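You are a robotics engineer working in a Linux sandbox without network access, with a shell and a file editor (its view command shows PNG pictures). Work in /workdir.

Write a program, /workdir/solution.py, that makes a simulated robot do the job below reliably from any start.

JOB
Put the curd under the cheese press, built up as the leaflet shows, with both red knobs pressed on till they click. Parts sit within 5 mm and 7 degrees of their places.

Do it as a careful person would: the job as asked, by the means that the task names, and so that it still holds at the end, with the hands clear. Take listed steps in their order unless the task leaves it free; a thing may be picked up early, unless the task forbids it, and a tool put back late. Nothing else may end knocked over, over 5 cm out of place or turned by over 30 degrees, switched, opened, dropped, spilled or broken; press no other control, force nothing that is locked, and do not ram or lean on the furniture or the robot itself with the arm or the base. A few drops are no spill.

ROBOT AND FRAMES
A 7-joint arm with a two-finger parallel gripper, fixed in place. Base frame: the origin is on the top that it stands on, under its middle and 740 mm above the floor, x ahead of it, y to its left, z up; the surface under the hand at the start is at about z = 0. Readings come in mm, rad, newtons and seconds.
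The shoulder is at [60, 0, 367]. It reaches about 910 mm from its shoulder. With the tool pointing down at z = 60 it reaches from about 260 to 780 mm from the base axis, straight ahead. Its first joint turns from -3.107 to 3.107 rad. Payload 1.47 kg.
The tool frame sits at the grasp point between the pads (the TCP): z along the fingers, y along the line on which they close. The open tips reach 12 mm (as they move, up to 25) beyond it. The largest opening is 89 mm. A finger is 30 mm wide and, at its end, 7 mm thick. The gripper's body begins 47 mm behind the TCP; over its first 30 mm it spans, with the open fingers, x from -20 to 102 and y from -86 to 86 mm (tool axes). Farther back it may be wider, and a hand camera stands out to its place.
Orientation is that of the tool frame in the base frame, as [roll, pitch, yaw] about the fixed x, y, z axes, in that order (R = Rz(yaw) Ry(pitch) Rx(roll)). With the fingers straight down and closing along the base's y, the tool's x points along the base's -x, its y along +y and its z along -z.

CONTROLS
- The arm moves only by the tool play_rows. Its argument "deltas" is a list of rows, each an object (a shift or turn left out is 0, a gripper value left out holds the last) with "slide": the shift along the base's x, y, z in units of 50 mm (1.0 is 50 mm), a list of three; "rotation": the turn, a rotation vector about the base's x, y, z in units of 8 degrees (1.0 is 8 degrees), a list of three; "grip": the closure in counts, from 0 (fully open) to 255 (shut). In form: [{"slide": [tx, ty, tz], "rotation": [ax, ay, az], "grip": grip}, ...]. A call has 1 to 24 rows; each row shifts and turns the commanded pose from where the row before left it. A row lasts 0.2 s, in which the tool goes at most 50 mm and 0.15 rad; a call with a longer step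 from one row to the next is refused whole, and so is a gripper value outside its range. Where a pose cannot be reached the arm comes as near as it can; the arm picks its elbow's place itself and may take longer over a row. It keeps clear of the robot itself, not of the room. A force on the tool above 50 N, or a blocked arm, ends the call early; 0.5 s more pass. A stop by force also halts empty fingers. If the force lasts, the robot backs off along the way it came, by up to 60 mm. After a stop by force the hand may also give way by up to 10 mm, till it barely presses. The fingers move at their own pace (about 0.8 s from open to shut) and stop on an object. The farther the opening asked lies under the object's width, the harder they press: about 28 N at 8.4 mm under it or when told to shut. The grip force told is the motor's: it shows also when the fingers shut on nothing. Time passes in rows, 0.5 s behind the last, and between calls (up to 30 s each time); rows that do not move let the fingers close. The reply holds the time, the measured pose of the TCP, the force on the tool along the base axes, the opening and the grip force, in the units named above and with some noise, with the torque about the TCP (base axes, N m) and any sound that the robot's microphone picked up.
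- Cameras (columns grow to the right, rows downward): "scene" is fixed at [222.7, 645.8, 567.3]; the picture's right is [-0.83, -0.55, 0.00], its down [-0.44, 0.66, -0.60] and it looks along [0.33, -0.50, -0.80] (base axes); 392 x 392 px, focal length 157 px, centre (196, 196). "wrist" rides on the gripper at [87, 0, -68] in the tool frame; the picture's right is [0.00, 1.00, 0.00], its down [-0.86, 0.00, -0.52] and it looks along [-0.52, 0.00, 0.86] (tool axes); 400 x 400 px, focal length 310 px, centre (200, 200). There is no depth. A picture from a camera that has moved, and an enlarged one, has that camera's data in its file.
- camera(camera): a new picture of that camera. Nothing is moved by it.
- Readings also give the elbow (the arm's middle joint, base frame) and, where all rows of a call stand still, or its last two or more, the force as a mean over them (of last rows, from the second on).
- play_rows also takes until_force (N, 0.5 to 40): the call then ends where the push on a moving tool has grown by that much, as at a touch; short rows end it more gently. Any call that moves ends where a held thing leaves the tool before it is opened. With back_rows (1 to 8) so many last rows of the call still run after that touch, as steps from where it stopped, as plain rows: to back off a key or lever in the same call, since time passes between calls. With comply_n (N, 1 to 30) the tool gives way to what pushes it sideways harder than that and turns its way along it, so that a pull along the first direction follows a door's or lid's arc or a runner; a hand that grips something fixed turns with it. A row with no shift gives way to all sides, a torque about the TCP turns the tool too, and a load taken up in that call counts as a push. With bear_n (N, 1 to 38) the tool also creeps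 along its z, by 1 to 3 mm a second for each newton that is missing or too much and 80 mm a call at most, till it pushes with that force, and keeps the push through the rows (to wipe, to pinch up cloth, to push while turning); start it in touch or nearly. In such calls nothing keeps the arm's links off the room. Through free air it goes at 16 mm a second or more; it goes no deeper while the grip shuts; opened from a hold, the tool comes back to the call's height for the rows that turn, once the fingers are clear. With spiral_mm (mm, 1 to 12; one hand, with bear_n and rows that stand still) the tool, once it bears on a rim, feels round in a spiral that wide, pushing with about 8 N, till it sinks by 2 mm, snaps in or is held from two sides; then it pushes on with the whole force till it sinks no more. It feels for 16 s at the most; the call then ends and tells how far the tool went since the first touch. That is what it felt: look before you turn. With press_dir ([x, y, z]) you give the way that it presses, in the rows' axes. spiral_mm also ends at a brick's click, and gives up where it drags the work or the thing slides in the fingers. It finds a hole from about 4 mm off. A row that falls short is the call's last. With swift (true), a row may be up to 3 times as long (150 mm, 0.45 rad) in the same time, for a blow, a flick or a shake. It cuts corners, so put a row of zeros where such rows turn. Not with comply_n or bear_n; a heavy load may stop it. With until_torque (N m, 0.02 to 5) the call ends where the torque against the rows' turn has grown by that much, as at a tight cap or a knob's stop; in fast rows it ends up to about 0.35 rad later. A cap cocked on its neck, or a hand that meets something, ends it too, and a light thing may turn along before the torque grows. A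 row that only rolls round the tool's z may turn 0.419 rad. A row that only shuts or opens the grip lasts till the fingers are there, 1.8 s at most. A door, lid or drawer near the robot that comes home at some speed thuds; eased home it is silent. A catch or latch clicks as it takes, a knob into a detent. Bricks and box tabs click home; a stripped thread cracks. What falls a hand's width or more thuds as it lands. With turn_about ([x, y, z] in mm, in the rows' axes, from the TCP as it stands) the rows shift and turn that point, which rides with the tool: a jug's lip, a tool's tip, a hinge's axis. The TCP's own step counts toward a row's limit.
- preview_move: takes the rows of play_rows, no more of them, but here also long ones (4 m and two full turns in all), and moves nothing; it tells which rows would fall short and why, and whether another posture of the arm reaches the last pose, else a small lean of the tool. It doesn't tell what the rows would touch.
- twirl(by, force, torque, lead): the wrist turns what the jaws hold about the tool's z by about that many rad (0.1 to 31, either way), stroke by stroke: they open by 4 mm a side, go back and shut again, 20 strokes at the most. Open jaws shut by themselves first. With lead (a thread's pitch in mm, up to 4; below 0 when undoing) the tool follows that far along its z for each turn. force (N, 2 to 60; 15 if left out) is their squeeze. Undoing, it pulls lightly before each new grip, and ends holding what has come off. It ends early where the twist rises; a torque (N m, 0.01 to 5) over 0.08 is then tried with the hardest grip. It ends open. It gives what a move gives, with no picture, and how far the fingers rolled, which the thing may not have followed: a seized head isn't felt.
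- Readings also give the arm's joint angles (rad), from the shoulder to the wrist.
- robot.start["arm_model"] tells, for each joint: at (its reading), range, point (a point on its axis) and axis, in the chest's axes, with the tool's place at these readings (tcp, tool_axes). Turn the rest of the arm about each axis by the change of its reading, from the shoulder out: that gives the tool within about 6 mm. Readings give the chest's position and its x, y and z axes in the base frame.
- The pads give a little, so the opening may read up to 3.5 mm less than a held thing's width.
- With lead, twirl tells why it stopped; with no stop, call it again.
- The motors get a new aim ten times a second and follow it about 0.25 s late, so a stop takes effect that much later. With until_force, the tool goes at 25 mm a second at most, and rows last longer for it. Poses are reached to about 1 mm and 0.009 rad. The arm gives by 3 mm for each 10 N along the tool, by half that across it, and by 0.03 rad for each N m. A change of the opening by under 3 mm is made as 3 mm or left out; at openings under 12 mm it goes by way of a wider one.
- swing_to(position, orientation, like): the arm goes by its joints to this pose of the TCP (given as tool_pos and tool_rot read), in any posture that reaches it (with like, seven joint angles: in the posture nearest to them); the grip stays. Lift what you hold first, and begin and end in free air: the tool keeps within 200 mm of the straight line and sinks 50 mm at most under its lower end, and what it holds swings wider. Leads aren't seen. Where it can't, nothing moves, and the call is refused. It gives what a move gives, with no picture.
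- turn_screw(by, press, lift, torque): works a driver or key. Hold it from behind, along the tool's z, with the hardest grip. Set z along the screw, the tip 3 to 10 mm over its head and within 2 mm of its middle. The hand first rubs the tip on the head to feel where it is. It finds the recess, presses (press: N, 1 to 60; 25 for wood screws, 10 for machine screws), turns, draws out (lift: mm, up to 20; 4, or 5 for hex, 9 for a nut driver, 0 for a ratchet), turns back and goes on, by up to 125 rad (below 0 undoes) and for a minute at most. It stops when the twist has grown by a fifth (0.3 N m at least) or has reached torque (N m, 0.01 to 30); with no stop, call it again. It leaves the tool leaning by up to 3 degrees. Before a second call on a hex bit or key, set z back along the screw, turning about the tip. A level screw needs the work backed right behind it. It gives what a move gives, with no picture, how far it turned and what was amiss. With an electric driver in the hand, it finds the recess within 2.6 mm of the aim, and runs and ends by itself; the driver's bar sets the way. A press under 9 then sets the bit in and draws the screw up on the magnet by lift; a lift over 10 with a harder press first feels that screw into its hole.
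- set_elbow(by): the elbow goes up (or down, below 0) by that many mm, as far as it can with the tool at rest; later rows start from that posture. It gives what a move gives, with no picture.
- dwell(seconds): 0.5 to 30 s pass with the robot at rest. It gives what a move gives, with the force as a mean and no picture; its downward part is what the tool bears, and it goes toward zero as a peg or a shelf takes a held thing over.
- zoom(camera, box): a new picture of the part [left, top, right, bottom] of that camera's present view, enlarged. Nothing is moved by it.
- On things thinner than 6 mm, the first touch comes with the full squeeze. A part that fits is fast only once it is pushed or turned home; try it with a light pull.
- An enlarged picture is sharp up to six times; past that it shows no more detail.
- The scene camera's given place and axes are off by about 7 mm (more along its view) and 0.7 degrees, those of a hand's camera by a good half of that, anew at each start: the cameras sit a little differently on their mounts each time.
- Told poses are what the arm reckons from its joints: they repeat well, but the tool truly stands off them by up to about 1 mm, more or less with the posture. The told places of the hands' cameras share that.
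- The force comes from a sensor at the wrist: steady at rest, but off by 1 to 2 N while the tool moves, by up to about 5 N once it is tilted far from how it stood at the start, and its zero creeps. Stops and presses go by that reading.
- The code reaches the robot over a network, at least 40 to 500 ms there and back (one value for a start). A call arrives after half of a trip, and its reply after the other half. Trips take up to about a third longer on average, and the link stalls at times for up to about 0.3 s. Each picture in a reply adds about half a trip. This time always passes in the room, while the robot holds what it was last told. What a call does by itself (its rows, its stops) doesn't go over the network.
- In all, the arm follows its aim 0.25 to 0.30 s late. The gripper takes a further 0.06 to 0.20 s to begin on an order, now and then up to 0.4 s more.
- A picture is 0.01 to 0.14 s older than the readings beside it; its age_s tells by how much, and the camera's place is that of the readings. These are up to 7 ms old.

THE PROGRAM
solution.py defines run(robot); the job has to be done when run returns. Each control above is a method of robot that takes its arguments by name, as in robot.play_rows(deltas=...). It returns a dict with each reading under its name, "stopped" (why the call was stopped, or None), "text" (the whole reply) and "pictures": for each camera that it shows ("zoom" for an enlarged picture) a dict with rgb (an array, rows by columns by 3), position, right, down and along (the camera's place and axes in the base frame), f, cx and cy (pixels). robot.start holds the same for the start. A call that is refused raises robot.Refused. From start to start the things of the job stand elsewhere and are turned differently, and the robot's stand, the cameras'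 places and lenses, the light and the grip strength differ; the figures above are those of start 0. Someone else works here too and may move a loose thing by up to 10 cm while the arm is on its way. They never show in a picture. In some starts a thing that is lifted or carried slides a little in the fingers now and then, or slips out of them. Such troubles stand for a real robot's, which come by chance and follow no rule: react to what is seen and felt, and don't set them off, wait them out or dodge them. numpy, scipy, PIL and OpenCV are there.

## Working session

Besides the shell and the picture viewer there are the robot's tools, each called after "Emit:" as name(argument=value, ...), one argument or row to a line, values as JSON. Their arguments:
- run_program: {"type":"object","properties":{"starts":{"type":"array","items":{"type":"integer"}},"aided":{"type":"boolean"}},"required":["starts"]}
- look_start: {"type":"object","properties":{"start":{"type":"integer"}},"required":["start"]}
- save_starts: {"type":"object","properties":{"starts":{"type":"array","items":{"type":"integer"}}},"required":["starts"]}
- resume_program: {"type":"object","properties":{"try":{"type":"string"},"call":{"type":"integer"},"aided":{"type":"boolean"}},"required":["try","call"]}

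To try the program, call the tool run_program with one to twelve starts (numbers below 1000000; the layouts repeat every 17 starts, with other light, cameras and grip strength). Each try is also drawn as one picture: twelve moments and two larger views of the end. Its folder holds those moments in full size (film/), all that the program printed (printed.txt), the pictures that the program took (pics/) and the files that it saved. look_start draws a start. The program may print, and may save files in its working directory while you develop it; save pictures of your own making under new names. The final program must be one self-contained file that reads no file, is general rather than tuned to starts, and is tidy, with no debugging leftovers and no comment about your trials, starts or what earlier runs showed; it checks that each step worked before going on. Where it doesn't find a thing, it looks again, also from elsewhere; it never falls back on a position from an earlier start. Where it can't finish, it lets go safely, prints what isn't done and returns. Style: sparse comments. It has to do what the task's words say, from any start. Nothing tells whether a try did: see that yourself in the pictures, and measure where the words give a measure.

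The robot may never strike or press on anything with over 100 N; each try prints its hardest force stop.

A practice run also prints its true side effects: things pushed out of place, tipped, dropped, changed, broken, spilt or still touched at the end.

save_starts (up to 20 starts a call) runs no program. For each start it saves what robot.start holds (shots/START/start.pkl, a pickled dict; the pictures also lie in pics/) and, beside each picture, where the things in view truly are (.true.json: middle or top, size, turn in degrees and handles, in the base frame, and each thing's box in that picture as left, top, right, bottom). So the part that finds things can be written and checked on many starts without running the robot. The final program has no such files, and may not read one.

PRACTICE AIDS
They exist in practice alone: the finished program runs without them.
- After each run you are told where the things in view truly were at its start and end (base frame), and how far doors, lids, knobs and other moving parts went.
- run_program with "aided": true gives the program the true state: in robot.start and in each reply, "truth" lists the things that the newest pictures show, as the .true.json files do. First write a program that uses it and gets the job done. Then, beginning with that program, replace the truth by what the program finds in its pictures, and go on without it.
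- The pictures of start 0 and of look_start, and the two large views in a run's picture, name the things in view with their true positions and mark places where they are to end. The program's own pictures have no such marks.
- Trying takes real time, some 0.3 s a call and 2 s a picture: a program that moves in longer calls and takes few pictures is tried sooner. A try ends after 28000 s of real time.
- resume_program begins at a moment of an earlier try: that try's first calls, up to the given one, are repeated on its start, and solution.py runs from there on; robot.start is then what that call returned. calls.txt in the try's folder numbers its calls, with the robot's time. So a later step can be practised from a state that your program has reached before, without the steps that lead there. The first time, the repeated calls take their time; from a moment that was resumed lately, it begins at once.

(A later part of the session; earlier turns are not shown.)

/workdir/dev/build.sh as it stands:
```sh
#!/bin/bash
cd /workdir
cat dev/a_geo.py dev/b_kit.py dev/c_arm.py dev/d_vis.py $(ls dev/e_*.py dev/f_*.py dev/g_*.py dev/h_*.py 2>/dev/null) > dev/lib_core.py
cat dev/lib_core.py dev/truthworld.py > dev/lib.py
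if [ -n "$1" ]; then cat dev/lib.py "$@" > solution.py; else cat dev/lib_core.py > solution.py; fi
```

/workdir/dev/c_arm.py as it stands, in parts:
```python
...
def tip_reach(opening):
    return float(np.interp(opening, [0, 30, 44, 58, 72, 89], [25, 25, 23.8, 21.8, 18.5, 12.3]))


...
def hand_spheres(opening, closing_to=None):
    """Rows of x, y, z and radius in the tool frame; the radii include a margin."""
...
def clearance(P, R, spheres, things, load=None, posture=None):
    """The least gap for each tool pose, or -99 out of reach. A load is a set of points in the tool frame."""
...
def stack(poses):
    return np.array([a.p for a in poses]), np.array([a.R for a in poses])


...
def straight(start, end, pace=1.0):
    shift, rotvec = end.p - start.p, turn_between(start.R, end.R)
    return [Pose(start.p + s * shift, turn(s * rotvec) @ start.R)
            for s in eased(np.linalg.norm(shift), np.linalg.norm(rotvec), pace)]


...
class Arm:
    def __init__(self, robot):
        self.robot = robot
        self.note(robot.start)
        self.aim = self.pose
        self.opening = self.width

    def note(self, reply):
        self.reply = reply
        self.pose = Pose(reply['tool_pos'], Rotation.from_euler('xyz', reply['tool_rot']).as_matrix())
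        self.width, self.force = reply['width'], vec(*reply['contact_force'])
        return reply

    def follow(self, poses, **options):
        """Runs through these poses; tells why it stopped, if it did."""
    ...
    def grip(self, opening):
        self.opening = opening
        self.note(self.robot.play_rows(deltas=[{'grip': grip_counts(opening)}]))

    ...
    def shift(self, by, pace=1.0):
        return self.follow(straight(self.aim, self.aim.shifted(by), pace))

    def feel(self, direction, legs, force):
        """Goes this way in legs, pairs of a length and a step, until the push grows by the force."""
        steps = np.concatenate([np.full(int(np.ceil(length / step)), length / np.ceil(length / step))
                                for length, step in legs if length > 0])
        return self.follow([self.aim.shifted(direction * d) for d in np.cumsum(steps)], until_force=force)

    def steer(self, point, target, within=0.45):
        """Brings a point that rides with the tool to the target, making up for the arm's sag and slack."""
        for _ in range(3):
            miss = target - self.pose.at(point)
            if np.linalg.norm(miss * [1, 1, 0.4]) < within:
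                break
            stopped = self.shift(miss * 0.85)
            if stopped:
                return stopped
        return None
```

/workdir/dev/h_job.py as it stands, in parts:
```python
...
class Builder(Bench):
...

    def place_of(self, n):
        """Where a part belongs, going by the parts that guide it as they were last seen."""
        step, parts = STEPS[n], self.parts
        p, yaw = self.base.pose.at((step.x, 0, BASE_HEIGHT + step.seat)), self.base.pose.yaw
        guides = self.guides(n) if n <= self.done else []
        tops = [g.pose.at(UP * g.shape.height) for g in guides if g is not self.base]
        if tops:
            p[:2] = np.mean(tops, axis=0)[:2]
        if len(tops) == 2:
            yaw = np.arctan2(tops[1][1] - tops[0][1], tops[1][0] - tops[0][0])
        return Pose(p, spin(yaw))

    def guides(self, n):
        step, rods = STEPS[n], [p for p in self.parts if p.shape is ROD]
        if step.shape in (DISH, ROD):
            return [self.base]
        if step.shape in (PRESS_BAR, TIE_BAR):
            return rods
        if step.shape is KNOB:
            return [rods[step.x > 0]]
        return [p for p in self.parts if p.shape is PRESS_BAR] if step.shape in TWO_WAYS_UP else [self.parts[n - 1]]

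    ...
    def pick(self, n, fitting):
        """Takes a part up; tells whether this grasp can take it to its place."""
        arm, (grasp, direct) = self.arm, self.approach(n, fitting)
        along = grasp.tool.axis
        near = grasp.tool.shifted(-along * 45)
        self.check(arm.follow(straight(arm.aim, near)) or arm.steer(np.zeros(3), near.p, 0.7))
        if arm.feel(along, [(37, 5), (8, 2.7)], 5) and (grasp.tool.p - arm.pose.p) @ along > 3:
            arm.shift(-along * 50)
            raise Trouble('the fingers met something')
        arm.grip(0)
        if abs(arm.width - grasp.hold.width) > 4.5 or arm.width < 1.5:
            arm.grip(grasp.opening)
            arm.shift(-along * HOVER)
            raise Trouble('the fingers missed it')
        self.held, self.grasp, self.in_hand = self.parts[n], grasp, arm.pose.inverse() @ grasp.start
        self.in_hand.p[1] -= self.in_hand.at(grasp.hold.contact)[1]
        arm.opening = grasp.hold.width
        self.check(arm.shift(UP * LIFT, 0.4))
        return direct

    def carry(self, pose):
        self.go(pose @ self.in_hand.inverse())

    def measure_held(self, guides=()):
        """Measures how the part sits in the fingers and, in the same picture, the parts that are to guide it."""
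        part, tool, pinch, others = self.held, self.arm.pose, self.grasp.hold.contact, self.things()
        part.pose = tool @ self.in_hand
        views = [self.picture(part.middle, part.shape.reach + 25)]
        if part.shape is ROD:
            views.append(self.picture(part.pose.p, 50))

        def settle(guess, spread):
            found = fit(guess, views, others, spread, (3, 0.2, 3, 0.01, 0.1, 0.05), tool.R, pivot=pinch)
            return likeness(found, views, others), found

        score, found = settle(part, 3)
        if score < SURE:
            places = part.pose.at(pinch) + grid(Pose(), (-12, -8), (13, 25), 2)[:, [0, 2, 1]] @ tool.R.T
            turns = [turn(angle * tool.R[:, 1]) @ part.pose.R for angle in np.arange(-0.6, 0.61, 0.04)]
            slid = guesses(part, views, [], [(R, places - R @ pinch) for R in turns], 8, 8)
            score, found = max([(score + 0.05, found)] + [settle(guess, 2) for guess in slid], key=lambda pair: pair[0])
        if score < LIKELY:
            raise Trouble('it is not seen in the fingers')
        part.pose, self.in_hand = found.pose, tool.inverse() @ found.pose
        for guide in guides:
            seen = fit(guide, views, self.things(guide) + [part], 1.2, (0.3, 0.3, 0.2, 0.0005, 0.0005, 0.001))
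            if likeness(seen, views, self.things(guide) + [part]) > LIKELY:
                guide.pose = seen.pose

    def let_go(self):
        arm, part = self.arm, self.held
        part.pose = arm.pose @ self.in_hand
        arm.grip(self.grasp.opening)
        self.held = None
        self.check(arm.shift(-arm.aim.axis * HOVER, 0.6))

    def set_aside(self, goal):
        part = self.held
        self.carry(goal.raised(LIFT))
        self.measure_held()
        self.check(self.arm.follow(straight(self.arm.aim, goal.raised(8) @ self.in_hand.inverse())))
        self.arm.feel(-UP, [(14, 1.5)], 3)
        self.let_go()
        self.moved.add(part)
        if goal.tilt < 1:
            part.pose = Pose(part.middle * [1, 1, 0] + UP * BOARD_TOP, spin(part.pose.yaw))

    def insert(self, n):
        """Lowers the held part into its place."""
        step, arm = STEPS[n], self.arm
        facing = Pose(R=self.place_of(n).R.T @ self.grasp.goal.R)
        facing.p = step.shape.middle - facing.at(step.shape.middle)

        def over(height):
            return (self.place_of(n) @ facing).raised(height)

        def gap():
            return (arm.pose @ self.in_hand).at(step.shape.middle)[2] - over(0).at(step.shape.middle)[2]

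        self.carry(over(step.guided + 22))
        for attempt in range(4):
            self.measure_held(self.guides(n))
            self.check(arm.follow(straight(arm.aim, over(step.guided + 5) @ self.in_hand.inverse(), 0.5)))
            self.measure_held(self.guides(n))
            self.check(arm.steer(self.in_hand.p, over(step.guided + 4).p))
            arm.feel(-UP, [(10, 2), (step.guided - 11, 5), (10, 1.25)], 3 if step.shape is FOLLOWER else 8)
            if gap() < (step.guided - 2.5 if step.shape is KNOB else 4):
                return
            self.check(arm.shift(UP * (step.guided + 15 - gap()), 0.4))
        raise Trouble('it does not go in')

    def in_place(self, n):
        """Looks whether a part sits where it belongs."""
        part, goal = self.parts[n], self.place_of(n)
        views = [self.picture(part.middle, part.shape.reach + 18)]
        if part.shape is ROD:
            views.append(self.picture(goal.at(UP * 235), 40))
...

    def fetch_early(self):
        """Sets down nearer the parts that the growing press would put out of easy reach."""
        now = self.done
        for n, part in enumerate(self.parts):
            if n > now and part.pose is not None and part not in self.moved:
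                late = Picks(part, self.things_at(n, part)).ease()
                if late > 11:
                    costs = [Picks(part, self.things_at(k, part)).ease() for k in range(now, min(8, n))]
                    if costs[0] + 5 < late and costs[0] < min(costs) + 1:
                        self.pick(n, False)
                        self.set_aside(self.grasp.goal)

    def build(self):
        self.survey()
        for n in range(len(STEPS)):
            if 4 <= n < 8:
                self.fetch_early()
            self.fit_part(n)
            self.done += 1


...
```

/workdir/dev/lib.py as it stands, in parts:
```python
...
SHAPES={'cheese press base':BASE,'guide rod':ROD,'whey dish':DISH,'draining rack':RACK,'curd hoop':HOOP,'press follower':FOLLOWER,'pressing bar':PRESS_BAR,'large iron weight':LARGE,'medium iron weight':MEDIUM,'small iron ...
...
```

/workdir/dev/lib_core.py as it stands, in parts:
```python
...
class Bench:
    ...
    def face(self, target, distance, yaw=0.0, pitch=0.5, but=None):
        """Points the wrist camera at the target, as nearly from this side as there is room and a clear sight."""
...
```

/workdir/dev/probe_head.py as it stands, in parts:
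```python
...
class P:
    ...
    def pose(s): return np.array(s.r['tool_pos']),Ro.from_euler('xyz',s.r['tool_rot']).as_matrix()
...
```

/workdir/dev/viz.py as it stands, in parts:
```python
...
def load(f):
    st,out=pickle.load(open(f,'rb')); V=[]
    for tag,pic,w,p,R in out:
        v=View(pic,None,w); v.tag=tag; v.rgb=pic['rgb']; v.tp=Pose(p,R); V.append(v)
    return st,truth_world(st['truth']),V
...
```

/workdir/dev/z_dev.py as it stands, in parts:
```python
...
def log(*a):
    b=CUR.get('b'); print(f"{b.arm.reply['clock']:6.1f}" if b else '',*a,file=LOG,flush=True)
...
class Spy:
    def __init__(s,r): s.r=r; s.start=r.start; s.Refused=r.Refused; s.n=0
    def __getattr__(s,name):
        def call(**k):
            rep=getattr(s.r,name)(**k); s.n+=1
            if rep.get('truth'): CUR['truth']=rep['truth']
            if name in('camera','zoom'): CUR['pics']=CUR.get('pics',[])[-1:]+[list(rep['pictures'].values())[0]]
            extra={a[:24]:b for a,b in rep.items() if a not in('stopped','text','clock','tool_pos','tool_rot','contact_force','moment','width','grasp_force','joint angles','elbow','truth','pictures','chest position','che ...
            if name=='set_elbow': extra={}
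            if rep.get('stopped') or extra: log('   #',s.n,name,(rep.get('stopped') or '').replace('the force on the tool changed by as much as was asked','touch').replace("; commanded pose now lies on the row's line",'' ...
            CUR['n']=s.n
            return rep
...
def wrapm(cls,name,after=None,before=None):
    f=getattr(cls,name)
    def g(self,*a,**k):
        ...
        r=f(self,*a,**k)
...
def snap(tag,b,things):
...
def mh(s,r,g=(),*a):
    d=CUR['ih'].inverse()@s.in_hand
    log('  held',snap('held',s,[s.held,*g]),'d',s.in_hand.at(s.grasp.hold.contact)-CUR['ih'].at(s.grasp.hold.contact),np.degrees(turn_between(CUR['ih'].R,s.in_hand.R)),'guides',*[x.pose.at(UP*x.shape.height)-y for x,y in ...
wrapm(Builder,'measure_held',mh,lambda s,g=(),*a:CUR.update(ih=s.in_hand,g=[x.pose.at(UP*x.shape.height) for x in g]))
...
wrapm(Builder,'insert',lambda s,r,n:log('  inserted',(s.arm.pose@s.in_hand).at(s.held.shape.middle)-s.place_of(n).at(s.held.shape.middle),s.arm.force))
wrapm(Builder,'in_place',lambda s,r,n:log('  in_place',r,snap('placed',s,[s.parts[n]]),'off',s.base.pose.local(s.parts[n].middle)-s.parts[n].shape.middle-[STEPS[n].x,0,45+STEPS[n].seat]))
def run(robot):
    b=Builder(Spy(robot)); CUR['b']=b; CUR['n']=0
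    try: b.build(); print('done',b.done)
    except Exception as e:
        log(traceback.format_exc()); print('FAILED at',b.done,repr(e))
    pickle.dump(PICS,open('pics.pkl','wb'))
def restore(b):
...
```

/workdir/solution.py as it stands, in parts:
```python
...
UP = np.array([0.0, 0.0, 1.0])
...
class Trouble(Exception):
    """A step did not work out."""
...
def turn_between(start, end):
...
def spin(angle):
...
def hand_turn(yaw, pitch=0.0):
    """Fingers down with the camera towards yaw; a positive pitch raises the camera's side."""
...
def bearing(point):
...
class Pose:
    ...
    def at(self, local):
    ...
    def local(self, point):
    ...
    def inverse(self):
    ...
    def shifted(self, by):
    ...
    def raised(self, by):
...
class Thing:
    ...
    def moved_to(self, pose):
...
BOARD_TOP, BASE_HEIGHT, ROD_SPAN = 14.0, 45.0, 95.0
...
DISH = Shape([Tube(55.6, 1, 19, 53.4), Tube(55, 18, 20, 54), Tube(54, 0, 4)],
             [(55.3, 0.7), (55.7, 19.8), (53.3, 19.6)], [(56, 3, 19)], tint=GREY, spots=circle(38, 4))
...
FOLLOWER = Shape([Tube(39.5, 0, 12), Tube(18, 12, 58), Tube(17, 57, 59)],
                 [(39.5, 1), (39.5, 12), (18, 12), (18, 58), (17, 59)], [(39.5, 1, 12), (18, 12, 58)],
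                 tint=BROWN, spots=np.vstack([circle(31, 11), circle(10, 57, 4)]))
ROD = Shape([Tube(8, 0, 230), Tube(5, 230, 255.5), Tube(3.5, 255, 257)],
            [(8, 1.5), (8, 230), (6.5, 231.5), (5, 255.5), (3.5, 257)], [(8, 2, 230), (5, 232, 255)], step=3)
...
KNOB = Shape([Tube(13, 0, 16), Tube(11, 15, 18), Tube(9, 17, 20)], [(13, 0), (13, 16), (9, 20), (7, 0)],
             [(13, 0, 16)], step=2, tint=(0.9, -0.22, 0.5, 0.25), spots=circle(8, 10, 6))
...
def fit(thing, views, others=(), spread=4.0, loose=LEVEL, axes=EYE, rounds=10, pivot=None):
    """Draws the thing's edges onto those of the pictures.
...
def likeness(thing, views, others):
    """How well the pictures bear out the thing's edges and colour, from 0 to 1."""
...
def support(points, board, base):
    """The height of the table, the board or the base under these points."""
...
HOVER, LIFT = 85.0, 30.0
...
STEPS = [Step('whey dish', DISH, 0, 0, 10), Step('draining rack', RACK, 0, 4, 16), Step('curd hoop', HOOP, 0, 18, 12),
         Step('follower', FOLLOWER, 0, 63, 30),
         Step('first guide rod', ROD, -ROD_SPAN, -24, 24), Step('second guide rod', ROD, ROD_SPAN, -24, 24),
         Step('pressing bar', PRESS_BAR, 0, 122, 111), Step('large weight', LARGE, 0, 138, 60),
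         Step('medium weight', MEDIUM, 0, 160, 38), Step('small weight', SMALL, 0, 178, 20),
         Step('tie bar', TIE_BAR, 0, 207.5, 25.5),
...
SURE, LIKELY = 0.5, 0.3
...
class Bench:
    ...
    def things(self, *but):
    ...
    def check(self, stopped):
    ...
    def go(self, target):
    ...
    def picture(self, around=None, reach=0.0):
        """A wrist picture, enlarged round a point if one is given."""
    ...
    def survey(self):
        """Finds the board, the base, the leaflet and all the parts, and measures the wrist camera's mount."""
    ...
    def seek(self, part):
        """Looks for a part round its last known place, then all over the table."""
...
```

```bash
cd /workdir/dev; python - <<'E'
def sub(f,a,b,n=1):
    s=open(f).read(); assert a in s,(f,a); open(f,'w').write(s.replace(a,b,n))
sub('c_arm.py','''        self.robot = robot
        self.note(robot.start)''','''        self.robot, self.clicks = robot, 0
        self.note(robot.start)''')
sub('c_arm.py','''        return reply

    def follow''','''        self.clicks += any(sound in str(reply.get('heard')) for sound in ('snap', 'click'))
        return reply

    def follow''')
s=open('h_job.py').read()
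i=s.index('    def place_of'); j=s.index('    def guides')
s=s[:i]+'''    def ideal(self, n):
        return Pose(self.base.pose.at((STEPS[n].x, 0, BASE_HEIGHT + STEPS[n].seat)), spin(self.base.pose.yaw))

    def place_of(self, n):
        """Where a part is to go, going by the parts that guide it as they were last seen."""
        place = self.ideal(n)
        tops = [g.pose.at(UP * g.shape.height) for g in self.guides(n) if n <= self.done and g is not self.base]
        if tops:
            offset = (np.mean(tops, axis=0) - place.p) * [1, 1, 0]
            place.p += offset - np.clip(offset, -0.3, 0.3)
        if len(tops) == 2:
            place.R = spin(np.arctan2(tops[1][1] - tops[0][1], tops[1][0] - tops[0][0]))
        return place

'''+s[j:]
s=s.replace('''        self.check(arm.shift(UP * LIFT, 0.4))
        return direct''','''        self.check(arm.shift(UP * self.way_out(n, grasp.start), 0.4))
        return direct

    def way_out(self, n, pose):
        """How far a part in this pose has to rise to come free."""
        offset = pose.p - self.ideal(n).p
        return max(LIFT, STEPS[n].guided + 20 - offset[2]) if np.hypot(*offset[:2]) < 40 else LIFT''')
s=s.replace('''        if score < LIKELY:
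            raise Trouble('it is not seen in the fingers')
''','''        if score < LIKELY:
            return False
''').replace('''                guide.pose = seen.pose
''','''                guide.pose = seen.pose
        return True
''')
i=s.index('    def set_aside'); j=s.index('    def fetch_early')
s=s[:i]+'''    def set_aside(self, goal):
        part, arm = self.held, self.arm
        self.carry(goal.raised(LIFT))
        self.measure_held()
        self.check(arm.follow(straight(arm.aim, goal.raised(LIFT - 4) @ self.in_hand.inverse(), 0.5)))
        arm.feel(-UP, [(LIFT - 12, 4), (16, 1.5)], 3)
        self.check_held()
        self.let_go()
        self.moved.add(part)
        if goal.tilt < 0.5 and support(part.middle[None], self.board, self.base)[0] == BOARD_TOP > goal.p[2] - 9:
            part.pose = Pose(part.middle * [1, 1, 0] + UP * BOARD_TOP, spin(part.pose.yaw))

    def holding(self):
        return self.held is not None and self.arm.width > max(1.5, self.grasp.hold.width - 9)

    def check_held(self):
        if not self.holding():
            raise Trouble('it slipped out of the fingers')

    def insert(self, n):
        """Lowers the held part into its place."""
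        step, arm, middle = STEPS[n], self.arm, STEPS[n].shape.middle
        facing = Pose(R=self.place_of(n).R.T @ self.grasp.goal.R)
        facing.p = middle - facing.at(middle)

        def over(height):
            return (self.place_of(n) @ facing).raised(height)

        def gap():
            return (arm.pose @ self.in_hand).at(middle)[2] - over(0).at(middle)[2]

        def line_up(height):
            """Measures the part, then brings it this high over its guide; tells how far that took the hand."""
            self.check_held()
            if not self.measure_held(self.guides(n)):
                raise Trouble('it is not seen in the fingers')
            seated, start = over(0) @ self.in_hand.inverse(), arm.aim
            spheres = hand_spheres(self.grasp.hold.width)
            if clearance(*stack([seated, seated.raised(step.guided + height)]), spheres, self.things()).min() < -1.5:
                raise Trouble('it sits badly in the fingers')
            self.check(arm.follow(straight(start, seated.raised(step.guided + height), 0.5)))
            return np.linalg.norm((arm.aim.p - start.p)[:2]) + 60 * np.linalg.norm(turn_between(start.R, arm.aim.R))

        self.carry(over(step.guided + 25))
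        for attempt in range(4):
            line_up(6)
            if line_up(4) > 3:
                line_up(4)
            self.check(arm.steer(self.in_hand.p, over(step.guided + 4).p))
            arm.feel(-UP, [(10, 2), (step.guided - 11, 5), (10, 1.25)], 4 if step.shape is FOLLOWER else 8)
            self.check_held()
            if gap() > step.guided - 5 and attempt:
                arm.feel_round()
            if gap() < 4:
                return
            self.check(arm.shift(UP * (step.guided + 15 - gap()), 0.4))
        raise Trouble('it does not go in')

    def offset(self, n):
        """Looks at a part that has been put in; tells how far it is from where it belongs."""
        part, goal = self.parts[n], self.ideal(n)
        views, others = [self.picture(part.middle, part.shape.reach + 18)], self.things(part)
        if part.shape is ROD:
            views.append(self.picture(goal.at(UP * 235), 40))
            found = fit(part.moved_to(goal), views, others, 3, (0.05, 0.05, 0.03, 0.05, 0.05, 1), pivot=UP * 10)
        else:
            found = fit(part, views, others, 3, (10, 10, 1, 0.05, 0.05, 0.1))
        askew = np.arccos(min(1, abs(found.pose.R[:, 2 * part.shape.round] @ goal.R[:, 2 * part.shape.round])))
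        if likeness(found, views, others) < LIKELY or askew > 0.1:
            return np.inf
        part.pose = found.pose
        return np.linalg.norm(found.middle - goal.at(part.shape.middle))

    def press(self, n, clicks):
        """Presses a knob down with the fingertips till the clicks pass this count, and keeps its rod upright."""
        knob, arm = self.parts[n], self.arm
        tips = knob.middle + UP * (KNOB.height / 2 + tip_reach(0))
        poses = [Pose(tips + UP * 25, hand_turn(bearing(tips) + yaw)) for yaw in np.arange(-2.4, 2.5, 0.1)]
        gaps = np.minimum(clearance(*stack(poses), hand_spheres(0), self.things()), 15)
        arm.grip(0)
        self.go(poses[np.argmin([np.linalg.norm(pose.R - arm.aim.R) for pose in poses] - gaps)])
        self.check(arm.shift(-UP * 20) or arm.steer(np.zeros(3), tips + UP * 5))
        way, unloaded = [arm.aim], arm.force[2]
        while len(way) < 40:
            push = arm.force[2] - unloaded
            if push > (6 if arm.clicks > clicks else 42):
                break
            aside = np.clip(self.ideal(n).p - arm.pose.p, -1.5, 1.5) * [1, 1, 0] * (push > 2)
            way.append(arm.aim.shifted(aside - UP * min(2.0, (45 - push) / 3.5)))
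            if arm.follow(way[-1:]):
                break
        self.check(arm.follow(way[::-1] + straight(way[0], way[0].raised(55))))
        arm.grip(40)

    def fit_part(self, n):
        part, arm = self.parts[n], self.arm
        for _ in range(4):
            if self.pick(n, True):
                break
            self.set_aside(self.grasp.goal)
        else:
            raise Trouble('it could not be turned upright')
        clicks = arm.clicks
        self.insert(n)
        self.let_go()
        offset = self.offset(n)
        if part.shape is KNOB:
            for attempt in range(3):
                if offset < 15 and (arm.clicks == clicks or offset > 2.5):
                    self.press(n, clicks)
                    offset = self.offset(n)
            if arm.clicks == clicks:
                raise Trouble('it did not click')
        if offset > (2.5 if part.shape is DISH else 4.5):
            raise Trouble('it does not sit in its place')

'''+s[j:]
i=s.index('    def build(self)')
s=s[:i]+'''    def recover(self):
        """After a failed step: puts back what is still held, or looks for what was dropped."""
        part, arm = self.held, self.arm
        if part is None:
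            return
        part.pose = arm.pose @ self.in_hand
        if self.holding():
            self.check(arm.shift(UP * (self.way_out(self.parts.index(part), part.pose) - LIFT + 5), 0.4))
            self.set_aside(self.grasp.start)
        else:
            self.held = None
            self.seek(part)

    def build(self):
        self.survey()
        setbacks = 0
        while self.done < len(STEPS):
            try:
                self.recover()
                if 4 <= self.done < 8:
                    self.fetch_early()
                self.fit_part(self.done)
                self.done, setbacks = self.done + 1, 0
            except Trouble:
                setbacks += 1
                if setbacks > 5:
                    raise


def run(robot):
    Builder(robot).build()
'''
open('h_job.py','w').write(s)
sub('c_arm.py','''    def steer(''','''    def feel_round(self):
        """Feels for the hole in a spiral and pushes down into it."""
        self.follow([self.aim] * 2, bear_n=9, spiral_mm=4, press_dir=[0, 0, -1])
        self.aim = self.pose

    def steer(''')

s=open('z_dev.py').read()
s=s.replace("wrapm(Builder,'in_place',lambda s,r,n:log('  in_place',r,","wrapm(Builder,'offset',lambda s,r,n:log('  offset',round(r,1),")
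s=s.replace('''.replace("; commanded pose now lies on the row's line",'')[:150]''','''.split("; the commanded pose")[0][:150]''')
s=s.replace("log('  held',snap(","log('  held',r,snap(")
s=s.replace('''def run(robot):
    b=Builder(Spy(robot)); CUR['b']=b; CUR['n']=0
    try: b.build(); print('done',b.done)''','''STATES={}
def keep(b,*a):
    if b.held is None:
        STATES[CUR['n']]=dict(mount=(b.mount.p.tolist(),b.mount.R.tolist()),things=[(t.name,t.pose.p.tolist(),t.pose.R.tolist()) for t in b.things()],done=b.done,moved=[t.name for t in b.moved])
wrapm(Builder,'pick',None,keep); wrapm(Bench,'seek',None,keep)
def tinit(s,*a):
    Exception.__init__(s,*a)
    if 'no free way' not in a[0] or traceback.extract_stack()[-3].name!='face': log('  TROUBLE',f"#{CUR['n']}",a[0][:160],[f.name for f in traceback.extract_stack()[-5:-1]]); CUR['tr']=CUR.get('tr',[])+[(CUR['b'].done,a[0][:40])]
Trouble.__init__=tinit
wrapm(Builder,'press',lambda s,r,*a:log('  pressed',s.arm.clicks,f"#{CUR['n']}"))
wrapm(Builder,'set_aside',lambda s,r,g:log('  set aside at',s.board.pose.local(g.p),round(np.degrees(g.tilt))))
def run(robot):
    if 'STATE' in globals():
        robot.start.setdefault('pictures',{}).setdefault('wrist',robot.camera(camera='wrist')['pictures']['wrist'])
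    b=Builder(Spy(robot)); CUR['b']=b; CUR['n']=0
    if 'STATE' in globals(): restore(b); b.survey=lambda:None
    try: b.build(); print('done',b.done,CUR.get('tr'))''')
s=s.replace("print('FAILED at',b.done,repr(e))","print('FAILED at',b.done,repr(e)[:100],CUR.get('tr'))")
s=s.replace("    pickle.dump(PICS,open('pics.pkl','wb'))","    pickle.dump(PICS,open('pics.pkl','wb')); pickle.dump(STATES,open('states.pkl','wb'))")
open('z_dev.py','w').write(s)
E
cat > mkstate.py <<'E'
import pickle,glob,sys
st=pickle.load(open(glob.glob(f'/workdir/runs/{sys.argv[1]}*/states.pkl')[0],'rb'))
if len(sys.argv)>2: open('/workdir/dev/state_lit.py','w').write(f'STATE={st[int(sys.argv[2])]!r}\n')
else: print({k:v['done'] for k,v in st.items()})
E
cat > z_press.py <<'E'
def run(robot):
    robot.start.setdefault('pictures',{}).setdefault('wrist',robot.camera(camera='wrist')['pictures']['wrist'])
    b=Builder(Spy(robot)); CUR['b']=b; CUR['n']=0; restore(b); arm=b.arm
    knob=b.parts[11]; knob.pose=b.place_of(11).raised(2)
    f=arm.follow
    def g(p,**k):
        r=f(p,**k)
        if len(p)==1: log('   .',arm.pose.p-b.ideal(11).p,arm.force)
        return r
    arm.follow=g
    b.offset(11); b.press(11,0); b.offset(11); b.done=12; b.survey=lambda:None
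    b.build()
E
./build.sh dev/state_lit.py dev/z_dev.py dev/z_press.py; python -m pyflakes ../solution.py 2>/dev/null | head
```

```text
(no output)
```

Emit:
resume_program(
  try="012_start9",
  call=270,
  aided=true,
)

```text
start 9: the program ran to its end; ended at 553 s after 68 calls; force stops 0; side effects: none; picture: runs/014_start9/film.png
truly, at the start (base frame, mm): cheese press base middle [349.0, 292.0, 42.0], turned 89.0 degrees; guide rod middle [281.0, 88.0, 143.0], turned 89.0 degrees; guide rod middle [287.0, 498.0, 143.0], turned 89.0 degrees; whey dish middle [270.0, -84.0, 24.0], turned -79.0 degrees; draining rack middle [470.0, -68.0, 27.0], turned 68.0 degrees; curd hoop middle [483.0, 80.0, 52.0], turned 2.0 degrees; press follower middle [540.0, 200.0, 44.0], turned 1.0 degrees; pressing bar middle [393.0, 626.0, 62.0], turned 179.0 degrees; large iron weight middle [464.0, 535.0, 25.0], turned 89.0 degrees; medium iron weight middle [463.0, 450.0, 23.0], turned 89.0 degrees; small iron weight middle [493.0, 337.0, 22.0], turned 87.0 degrees; top tie bar middle [541.0, 439.0, 31.0], turned 89.0 degrees; rod end knob middle [344.0, 469.0, 24.0], turned -89.0 degrees; rod end knob middle [392.0, 680.0, 24.0], turned 55.0 degrees; dairy board middle [409.0, 291.0, 17.0], turned 89.0 degrees
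truly, at the end (base frame, mm): cheese press base middle [349.0, 292.0, 42.0], turned 89.0 degrees; guide rod middle [348.0, 197.0, 164.0], turned 103.0 degrees; guide rod middle [350.0, 387.0, 164.0], turned 77.0 degrees; whey dish middle [350.0, 292.0, 69.0], turned -73.0 degrees; draining rack middle [351.0, 293.0, 76.0], turned 90.0 degrees; curd hoop middle [350.0, 293.0, 114.0], turned 35.0 degrees; press follower middle [351.0, 294.0, 151.0], turned 23.0 degrees; pressing bar middle [350.0, 293.0, 219.0], turned 89.0 degrees; large iron weight middle [350.0, 293.0, 208.0], turned 82.0 degrees; medium iron weight middle [350.0, 293.0, 228.0], turned 131.0 degrees; small iron weight middle [350.0, 293.0, 245.0], turned 123.0 degrees; top tie bar middle [350.0, 292.0, 274.0], turned 89.0 degrees; rod end knob middle [350.0, 387.0, 291.0], turned -31.0 degrees; cheese press leaflet middle [94.0, 363.0, 133.0], turned 96.0 degrees; dairy board middle [409.0, 291.0, 17.0], turned 89.0 degrees
```

```bash
cd /workdir/runs/014_start9; cut -c1-220 log.txt
```

```text
 470.0   offset 2.3 pic0 like 0.80 err[-0.2  0.7  1.5] tilt 0.2/0 off [-0.8 -0.1  2.1]
 474.3   steer 0 [ 0.4  0.1 -0.1] rot [ 0.  -0.1  0.2]
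 475.1    . [-0.1 -0.8 50. ] [0.7 0.5 0. ]
 476.0    . [-0.2 -1.1 48. ] [0.7 0.5 0.1]
 476.8    . [-0.4 -1.  45.8] [0.6 0.9 0.1]
 477.6    . [ 0.2 -0.6 45.2] [0.5 0.7 2.8]
 478.5    . [-0.1  0.5 45.2] [0.6 0.6 5.3]
 479.3    . [ 1.   0.2 45.1] [0.5 0.3 8.3]
 480.2    . [-0.   0.8 45. ] [ 0.4  0.3 11. ]
 481.0    . [ 0.9  0.4 45. ] [ 0.3  0.3 14.2]
 481.9    . [ 0.8  0.5 44.9] [ 0.4  0.2 17.2]
 482.7    . [ 0.7 -0.1 44.8] [ 0.6  0.4 19.8]
 483.6    . [ 0.5  0.9 44.7] [ 0.4  0.6 23. ]
 483.6    # 16 play_rows  {'heard': 'snap'} F [0.0, 0.6, 24.7] w 0.0
 484.4    . [ 0.1  0.6 43.7] [ 0.   0.6 24.7]
 489.9   pressed 1 #18
 489.9   offset 1.8 pic1 like 0.78 err[-0.1  0.   2.1] tilt 0.4/0 off [-0.5 -0.2  1.7]
 489.9 PICK second knob #19
 497.7   confirm True pic2 like 0.83 err[-0.2  0.3  0.4] tilt 0.0/0
 500.9   confirm True pic3 like 0.83 err[-0.3  0.4  0.2] tilt 0.0/0
 503.8    . [  35.9  466.7 -194.6] [1.1 0.6 0. ]
 504.6    . [  36.8  467.  -194.7] [ 0.9  0.6 -0.1]
 504.6   steer 2 [-0.4  0.3  0.2] rot [-0.   0.2  0.5]
 510.4   picked #32 direct=True cost 11 pitch 15 aside 0 width 25.6 force [ 0.6  0.8 -0.3]
 517.8   held True pic4 like 0.66 err[-0.2  0.2  0.2] tilt 0.1/0 like 0.42 err[-0.   0.6  0.5] tilt 0.1/0 d [-0.6 -0.3 -0.5] [-0.3 -0.1 -0.1] guides [ 0.2  0.  -0. ]
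 519.2   held True pic5 like 0.67 err[-0.8  0.7  0.2] tilt 0.5/0 like 0.26 err[-0.   0.6  0.5] tilt 0.1/0 d [-0.3 -0.2 -0.3] [-0.3  0.3 -0.1] guides [0. 0. 0.]
 520.2    . [ -3.2 191.5  44.7] [0.7 0.8 0.1]
 521.1    . [ -1.9 190.5  43.9] [0.6 0.9 0.3]
 521.9    . [ -2.2 191.8  44.1] [0.6 0.7 0.1]
 522.8    . [ -2.1 191.7  45.1] [ 0.7  0.7 -0.1]
 522.8   steer 3 [-0.  -0.5 -0.6] rot [0.  0.  0.2]
 522.8    # 42 play_rows stopped in row 14: touch  F [0.5, 0.8, 1.0] w 25.6
 526.4   inserted [0.2 0.8 1.7] [0.5 0.8 1. ]
 529.5   offset 1.6 pic6 like 0.84 err[-0.9  0.4  1.1] tilt 0.3/0 off [-0.1 -0.   1.6]
 534.8    . [  2.3 189.   52.1] [ 0.6  0.6 -0.1]
 535.7    . [  2.  190.3  51. ] [ 0.8  0.8 -0.1]
 536.5    . [  3.  190.5  51.8] [0.3 0.5 0. ]
 536.5   steer 3 [-0.6 -0.6 -0.1] rot [0.1 0.1 0.2]
 537.4    . [  3.2 190.5  49.7] [0.6 0.7 0. ]
 538.2    . [  2.8 190.5  47.6] [0.5 0.9 0. ]
 539.1    . [  2.9 190.3  45.6] [ 0.5  0.8 -0.2]
 539.9    . [  2.5 190.5  45.3] [0.5 0.9 2.4]
 540.8    . [  3.1 190.3  45.3] [0.4 0.9 4.3]
 541.6    . [  2.5 190.1  45.2] [0.5 1.  7.1]
 542.4    . [  3.1 190.7  45.1] [0.5 0.6 9.6]
 543.3    . [  2.6 190.4  45.1] [ 0.5  0.7 12.4]
 544.2    . [  2.6 190.4  44.7] [ 0.4  0.9 15.4]
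 545.0    . [  2.6 190.8  44.7] [ 0.5  0.7 18. ]
 545.9    . [  2.8 190.3  44.6] [ 0.4  0.8 20.8]
 546.7    . [  2.9 190.6  44.5] [ 0.2  0.7 23.3]
 546.7    # 64 play_rows  {'heard': 'snap'} F [0.1, 0.7, 24.8] w 0.0
 547.6    . [  2.6 190.4  43.7] [ 0.1  0.7 24.8]
 553.3   pressed 2 #66
 553.3   offset 1.3 pic7 like 0.78 err[ 0.  -0.2  1.6] tilt 0.3/0 off [-0.7  0.1  1.1]
```

View /workdir/runs/014_start9/film.png

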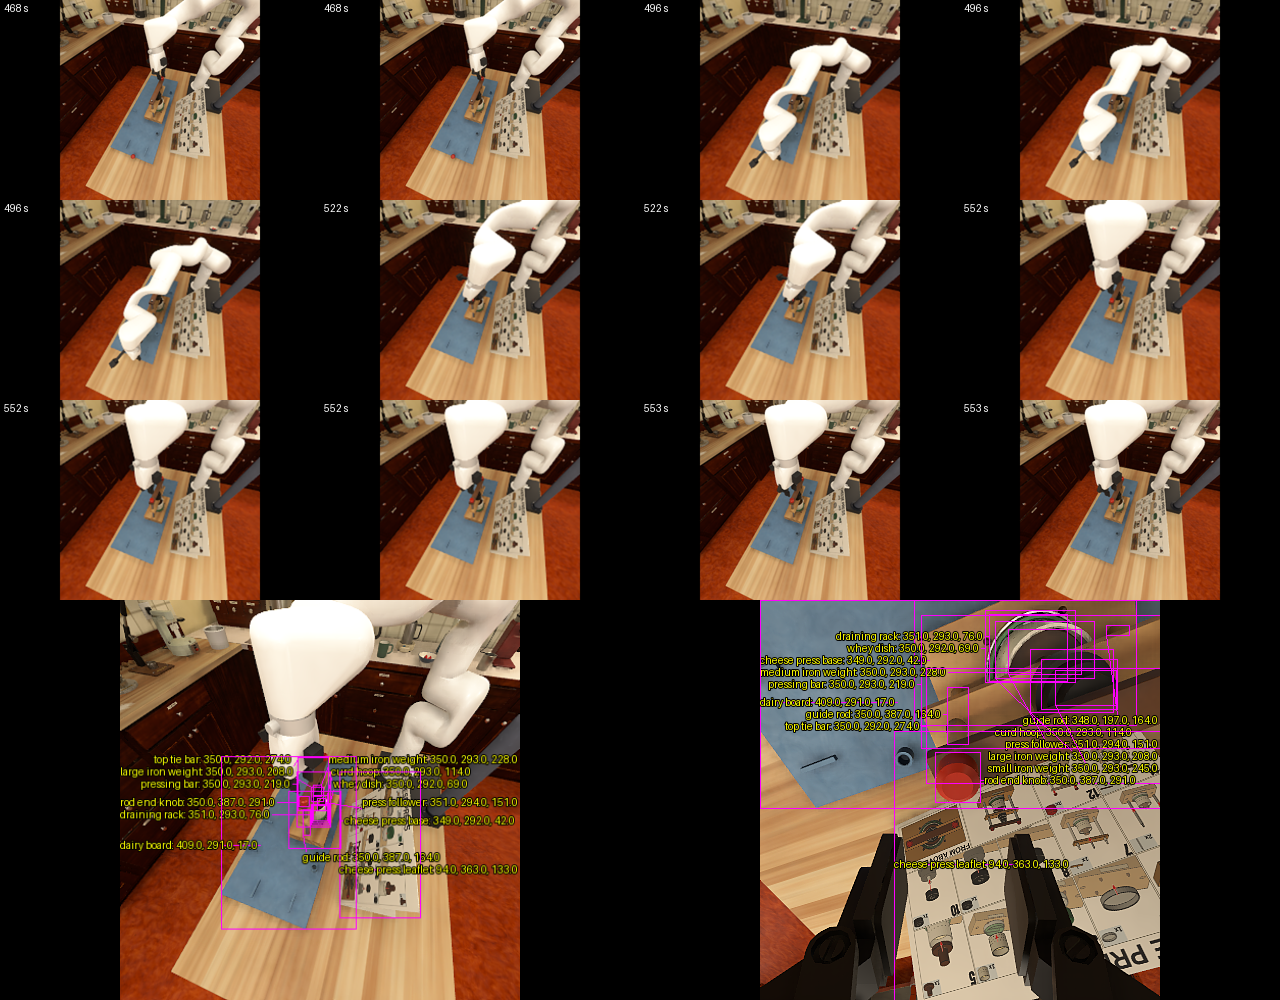

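```bash
cd /workdir/dev; python - <<'E'
def sub(f,a,b,n=1):
    s=open(f).read(); assert a in s,(f,a); open(f,'w').write(s.replace(a,b,n))
sub('h_job.py','arm.clicks == clicks or offset > 2.5','arm.clicks == clicks or offset > 3')
sub('h_job.py','''                if setbacks > 5:
                    raise
''','''                if setbacks > 5:
                    raise
        self.inspect()
''')
sub('h_job.py','''    def build(self):''','''    def inspect(self):
        """Looks at both knobs once more, rights a leaning rod, and takes the hand away."""
        for n, part in enumerate(self.parts):
            if part.shape is KNOB and self.face(part.middle, 170, pitch=0.2, but=part) and 3 < self.offset(n) < 15:
                self.press(n, -1)
        self.face(self.base.pose.at(UP * 150), 400)

    def build(self):''')
sub('z_dev.py','''    pickle.dump(PICS''','''    try: verdict(b)
    except Exception as e: print('no verdict',repr(e))
    pickle.dump(PICS''')
s=open('z_dev.py').read()
s+='''def verdict(b):
    L=b.robot.camera(camera='wrist').get('truth',[])+b.robot.camera(camera='scene').get('truth',[])
    if not L: return
    base=[t for t in L if t['name']=='cheese press base'][0]; c=np.array(base['centre'])*[1,1,0]+[0,0,14]; o=[]
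    for n,st in enumerate(STEPS[:b.done]):
        g=c+spin(b.base.pose.yaw)@[st.x,0,45+st.seat+st.shape.height/2]; C=[t for t in L if SHAPES.get(t['name']) is st.shape]
        if not C: o.append('?'); continue
        t=min(C,key=lambda t:np.linalg.norm(g-t['centre'])); y=0 if st.shape.round else (t['yaw']-base['yaw']+90)%180-90
        o.append(f"{np.linalg.norm(g-t['centre']):.0f}"+(f"/t{t['tilt']}" if t['tilt']%180>1 else '')+(f"/y{y:.0f}" if abs(y)>2 else ''))
    print('off',*o,'clicks',b.arm.clicks); log('off',*o)
'''
open('z_dev.py','w').write(s)
E
./build.sh dev/z_dev.py
```

```text
(no output)
```

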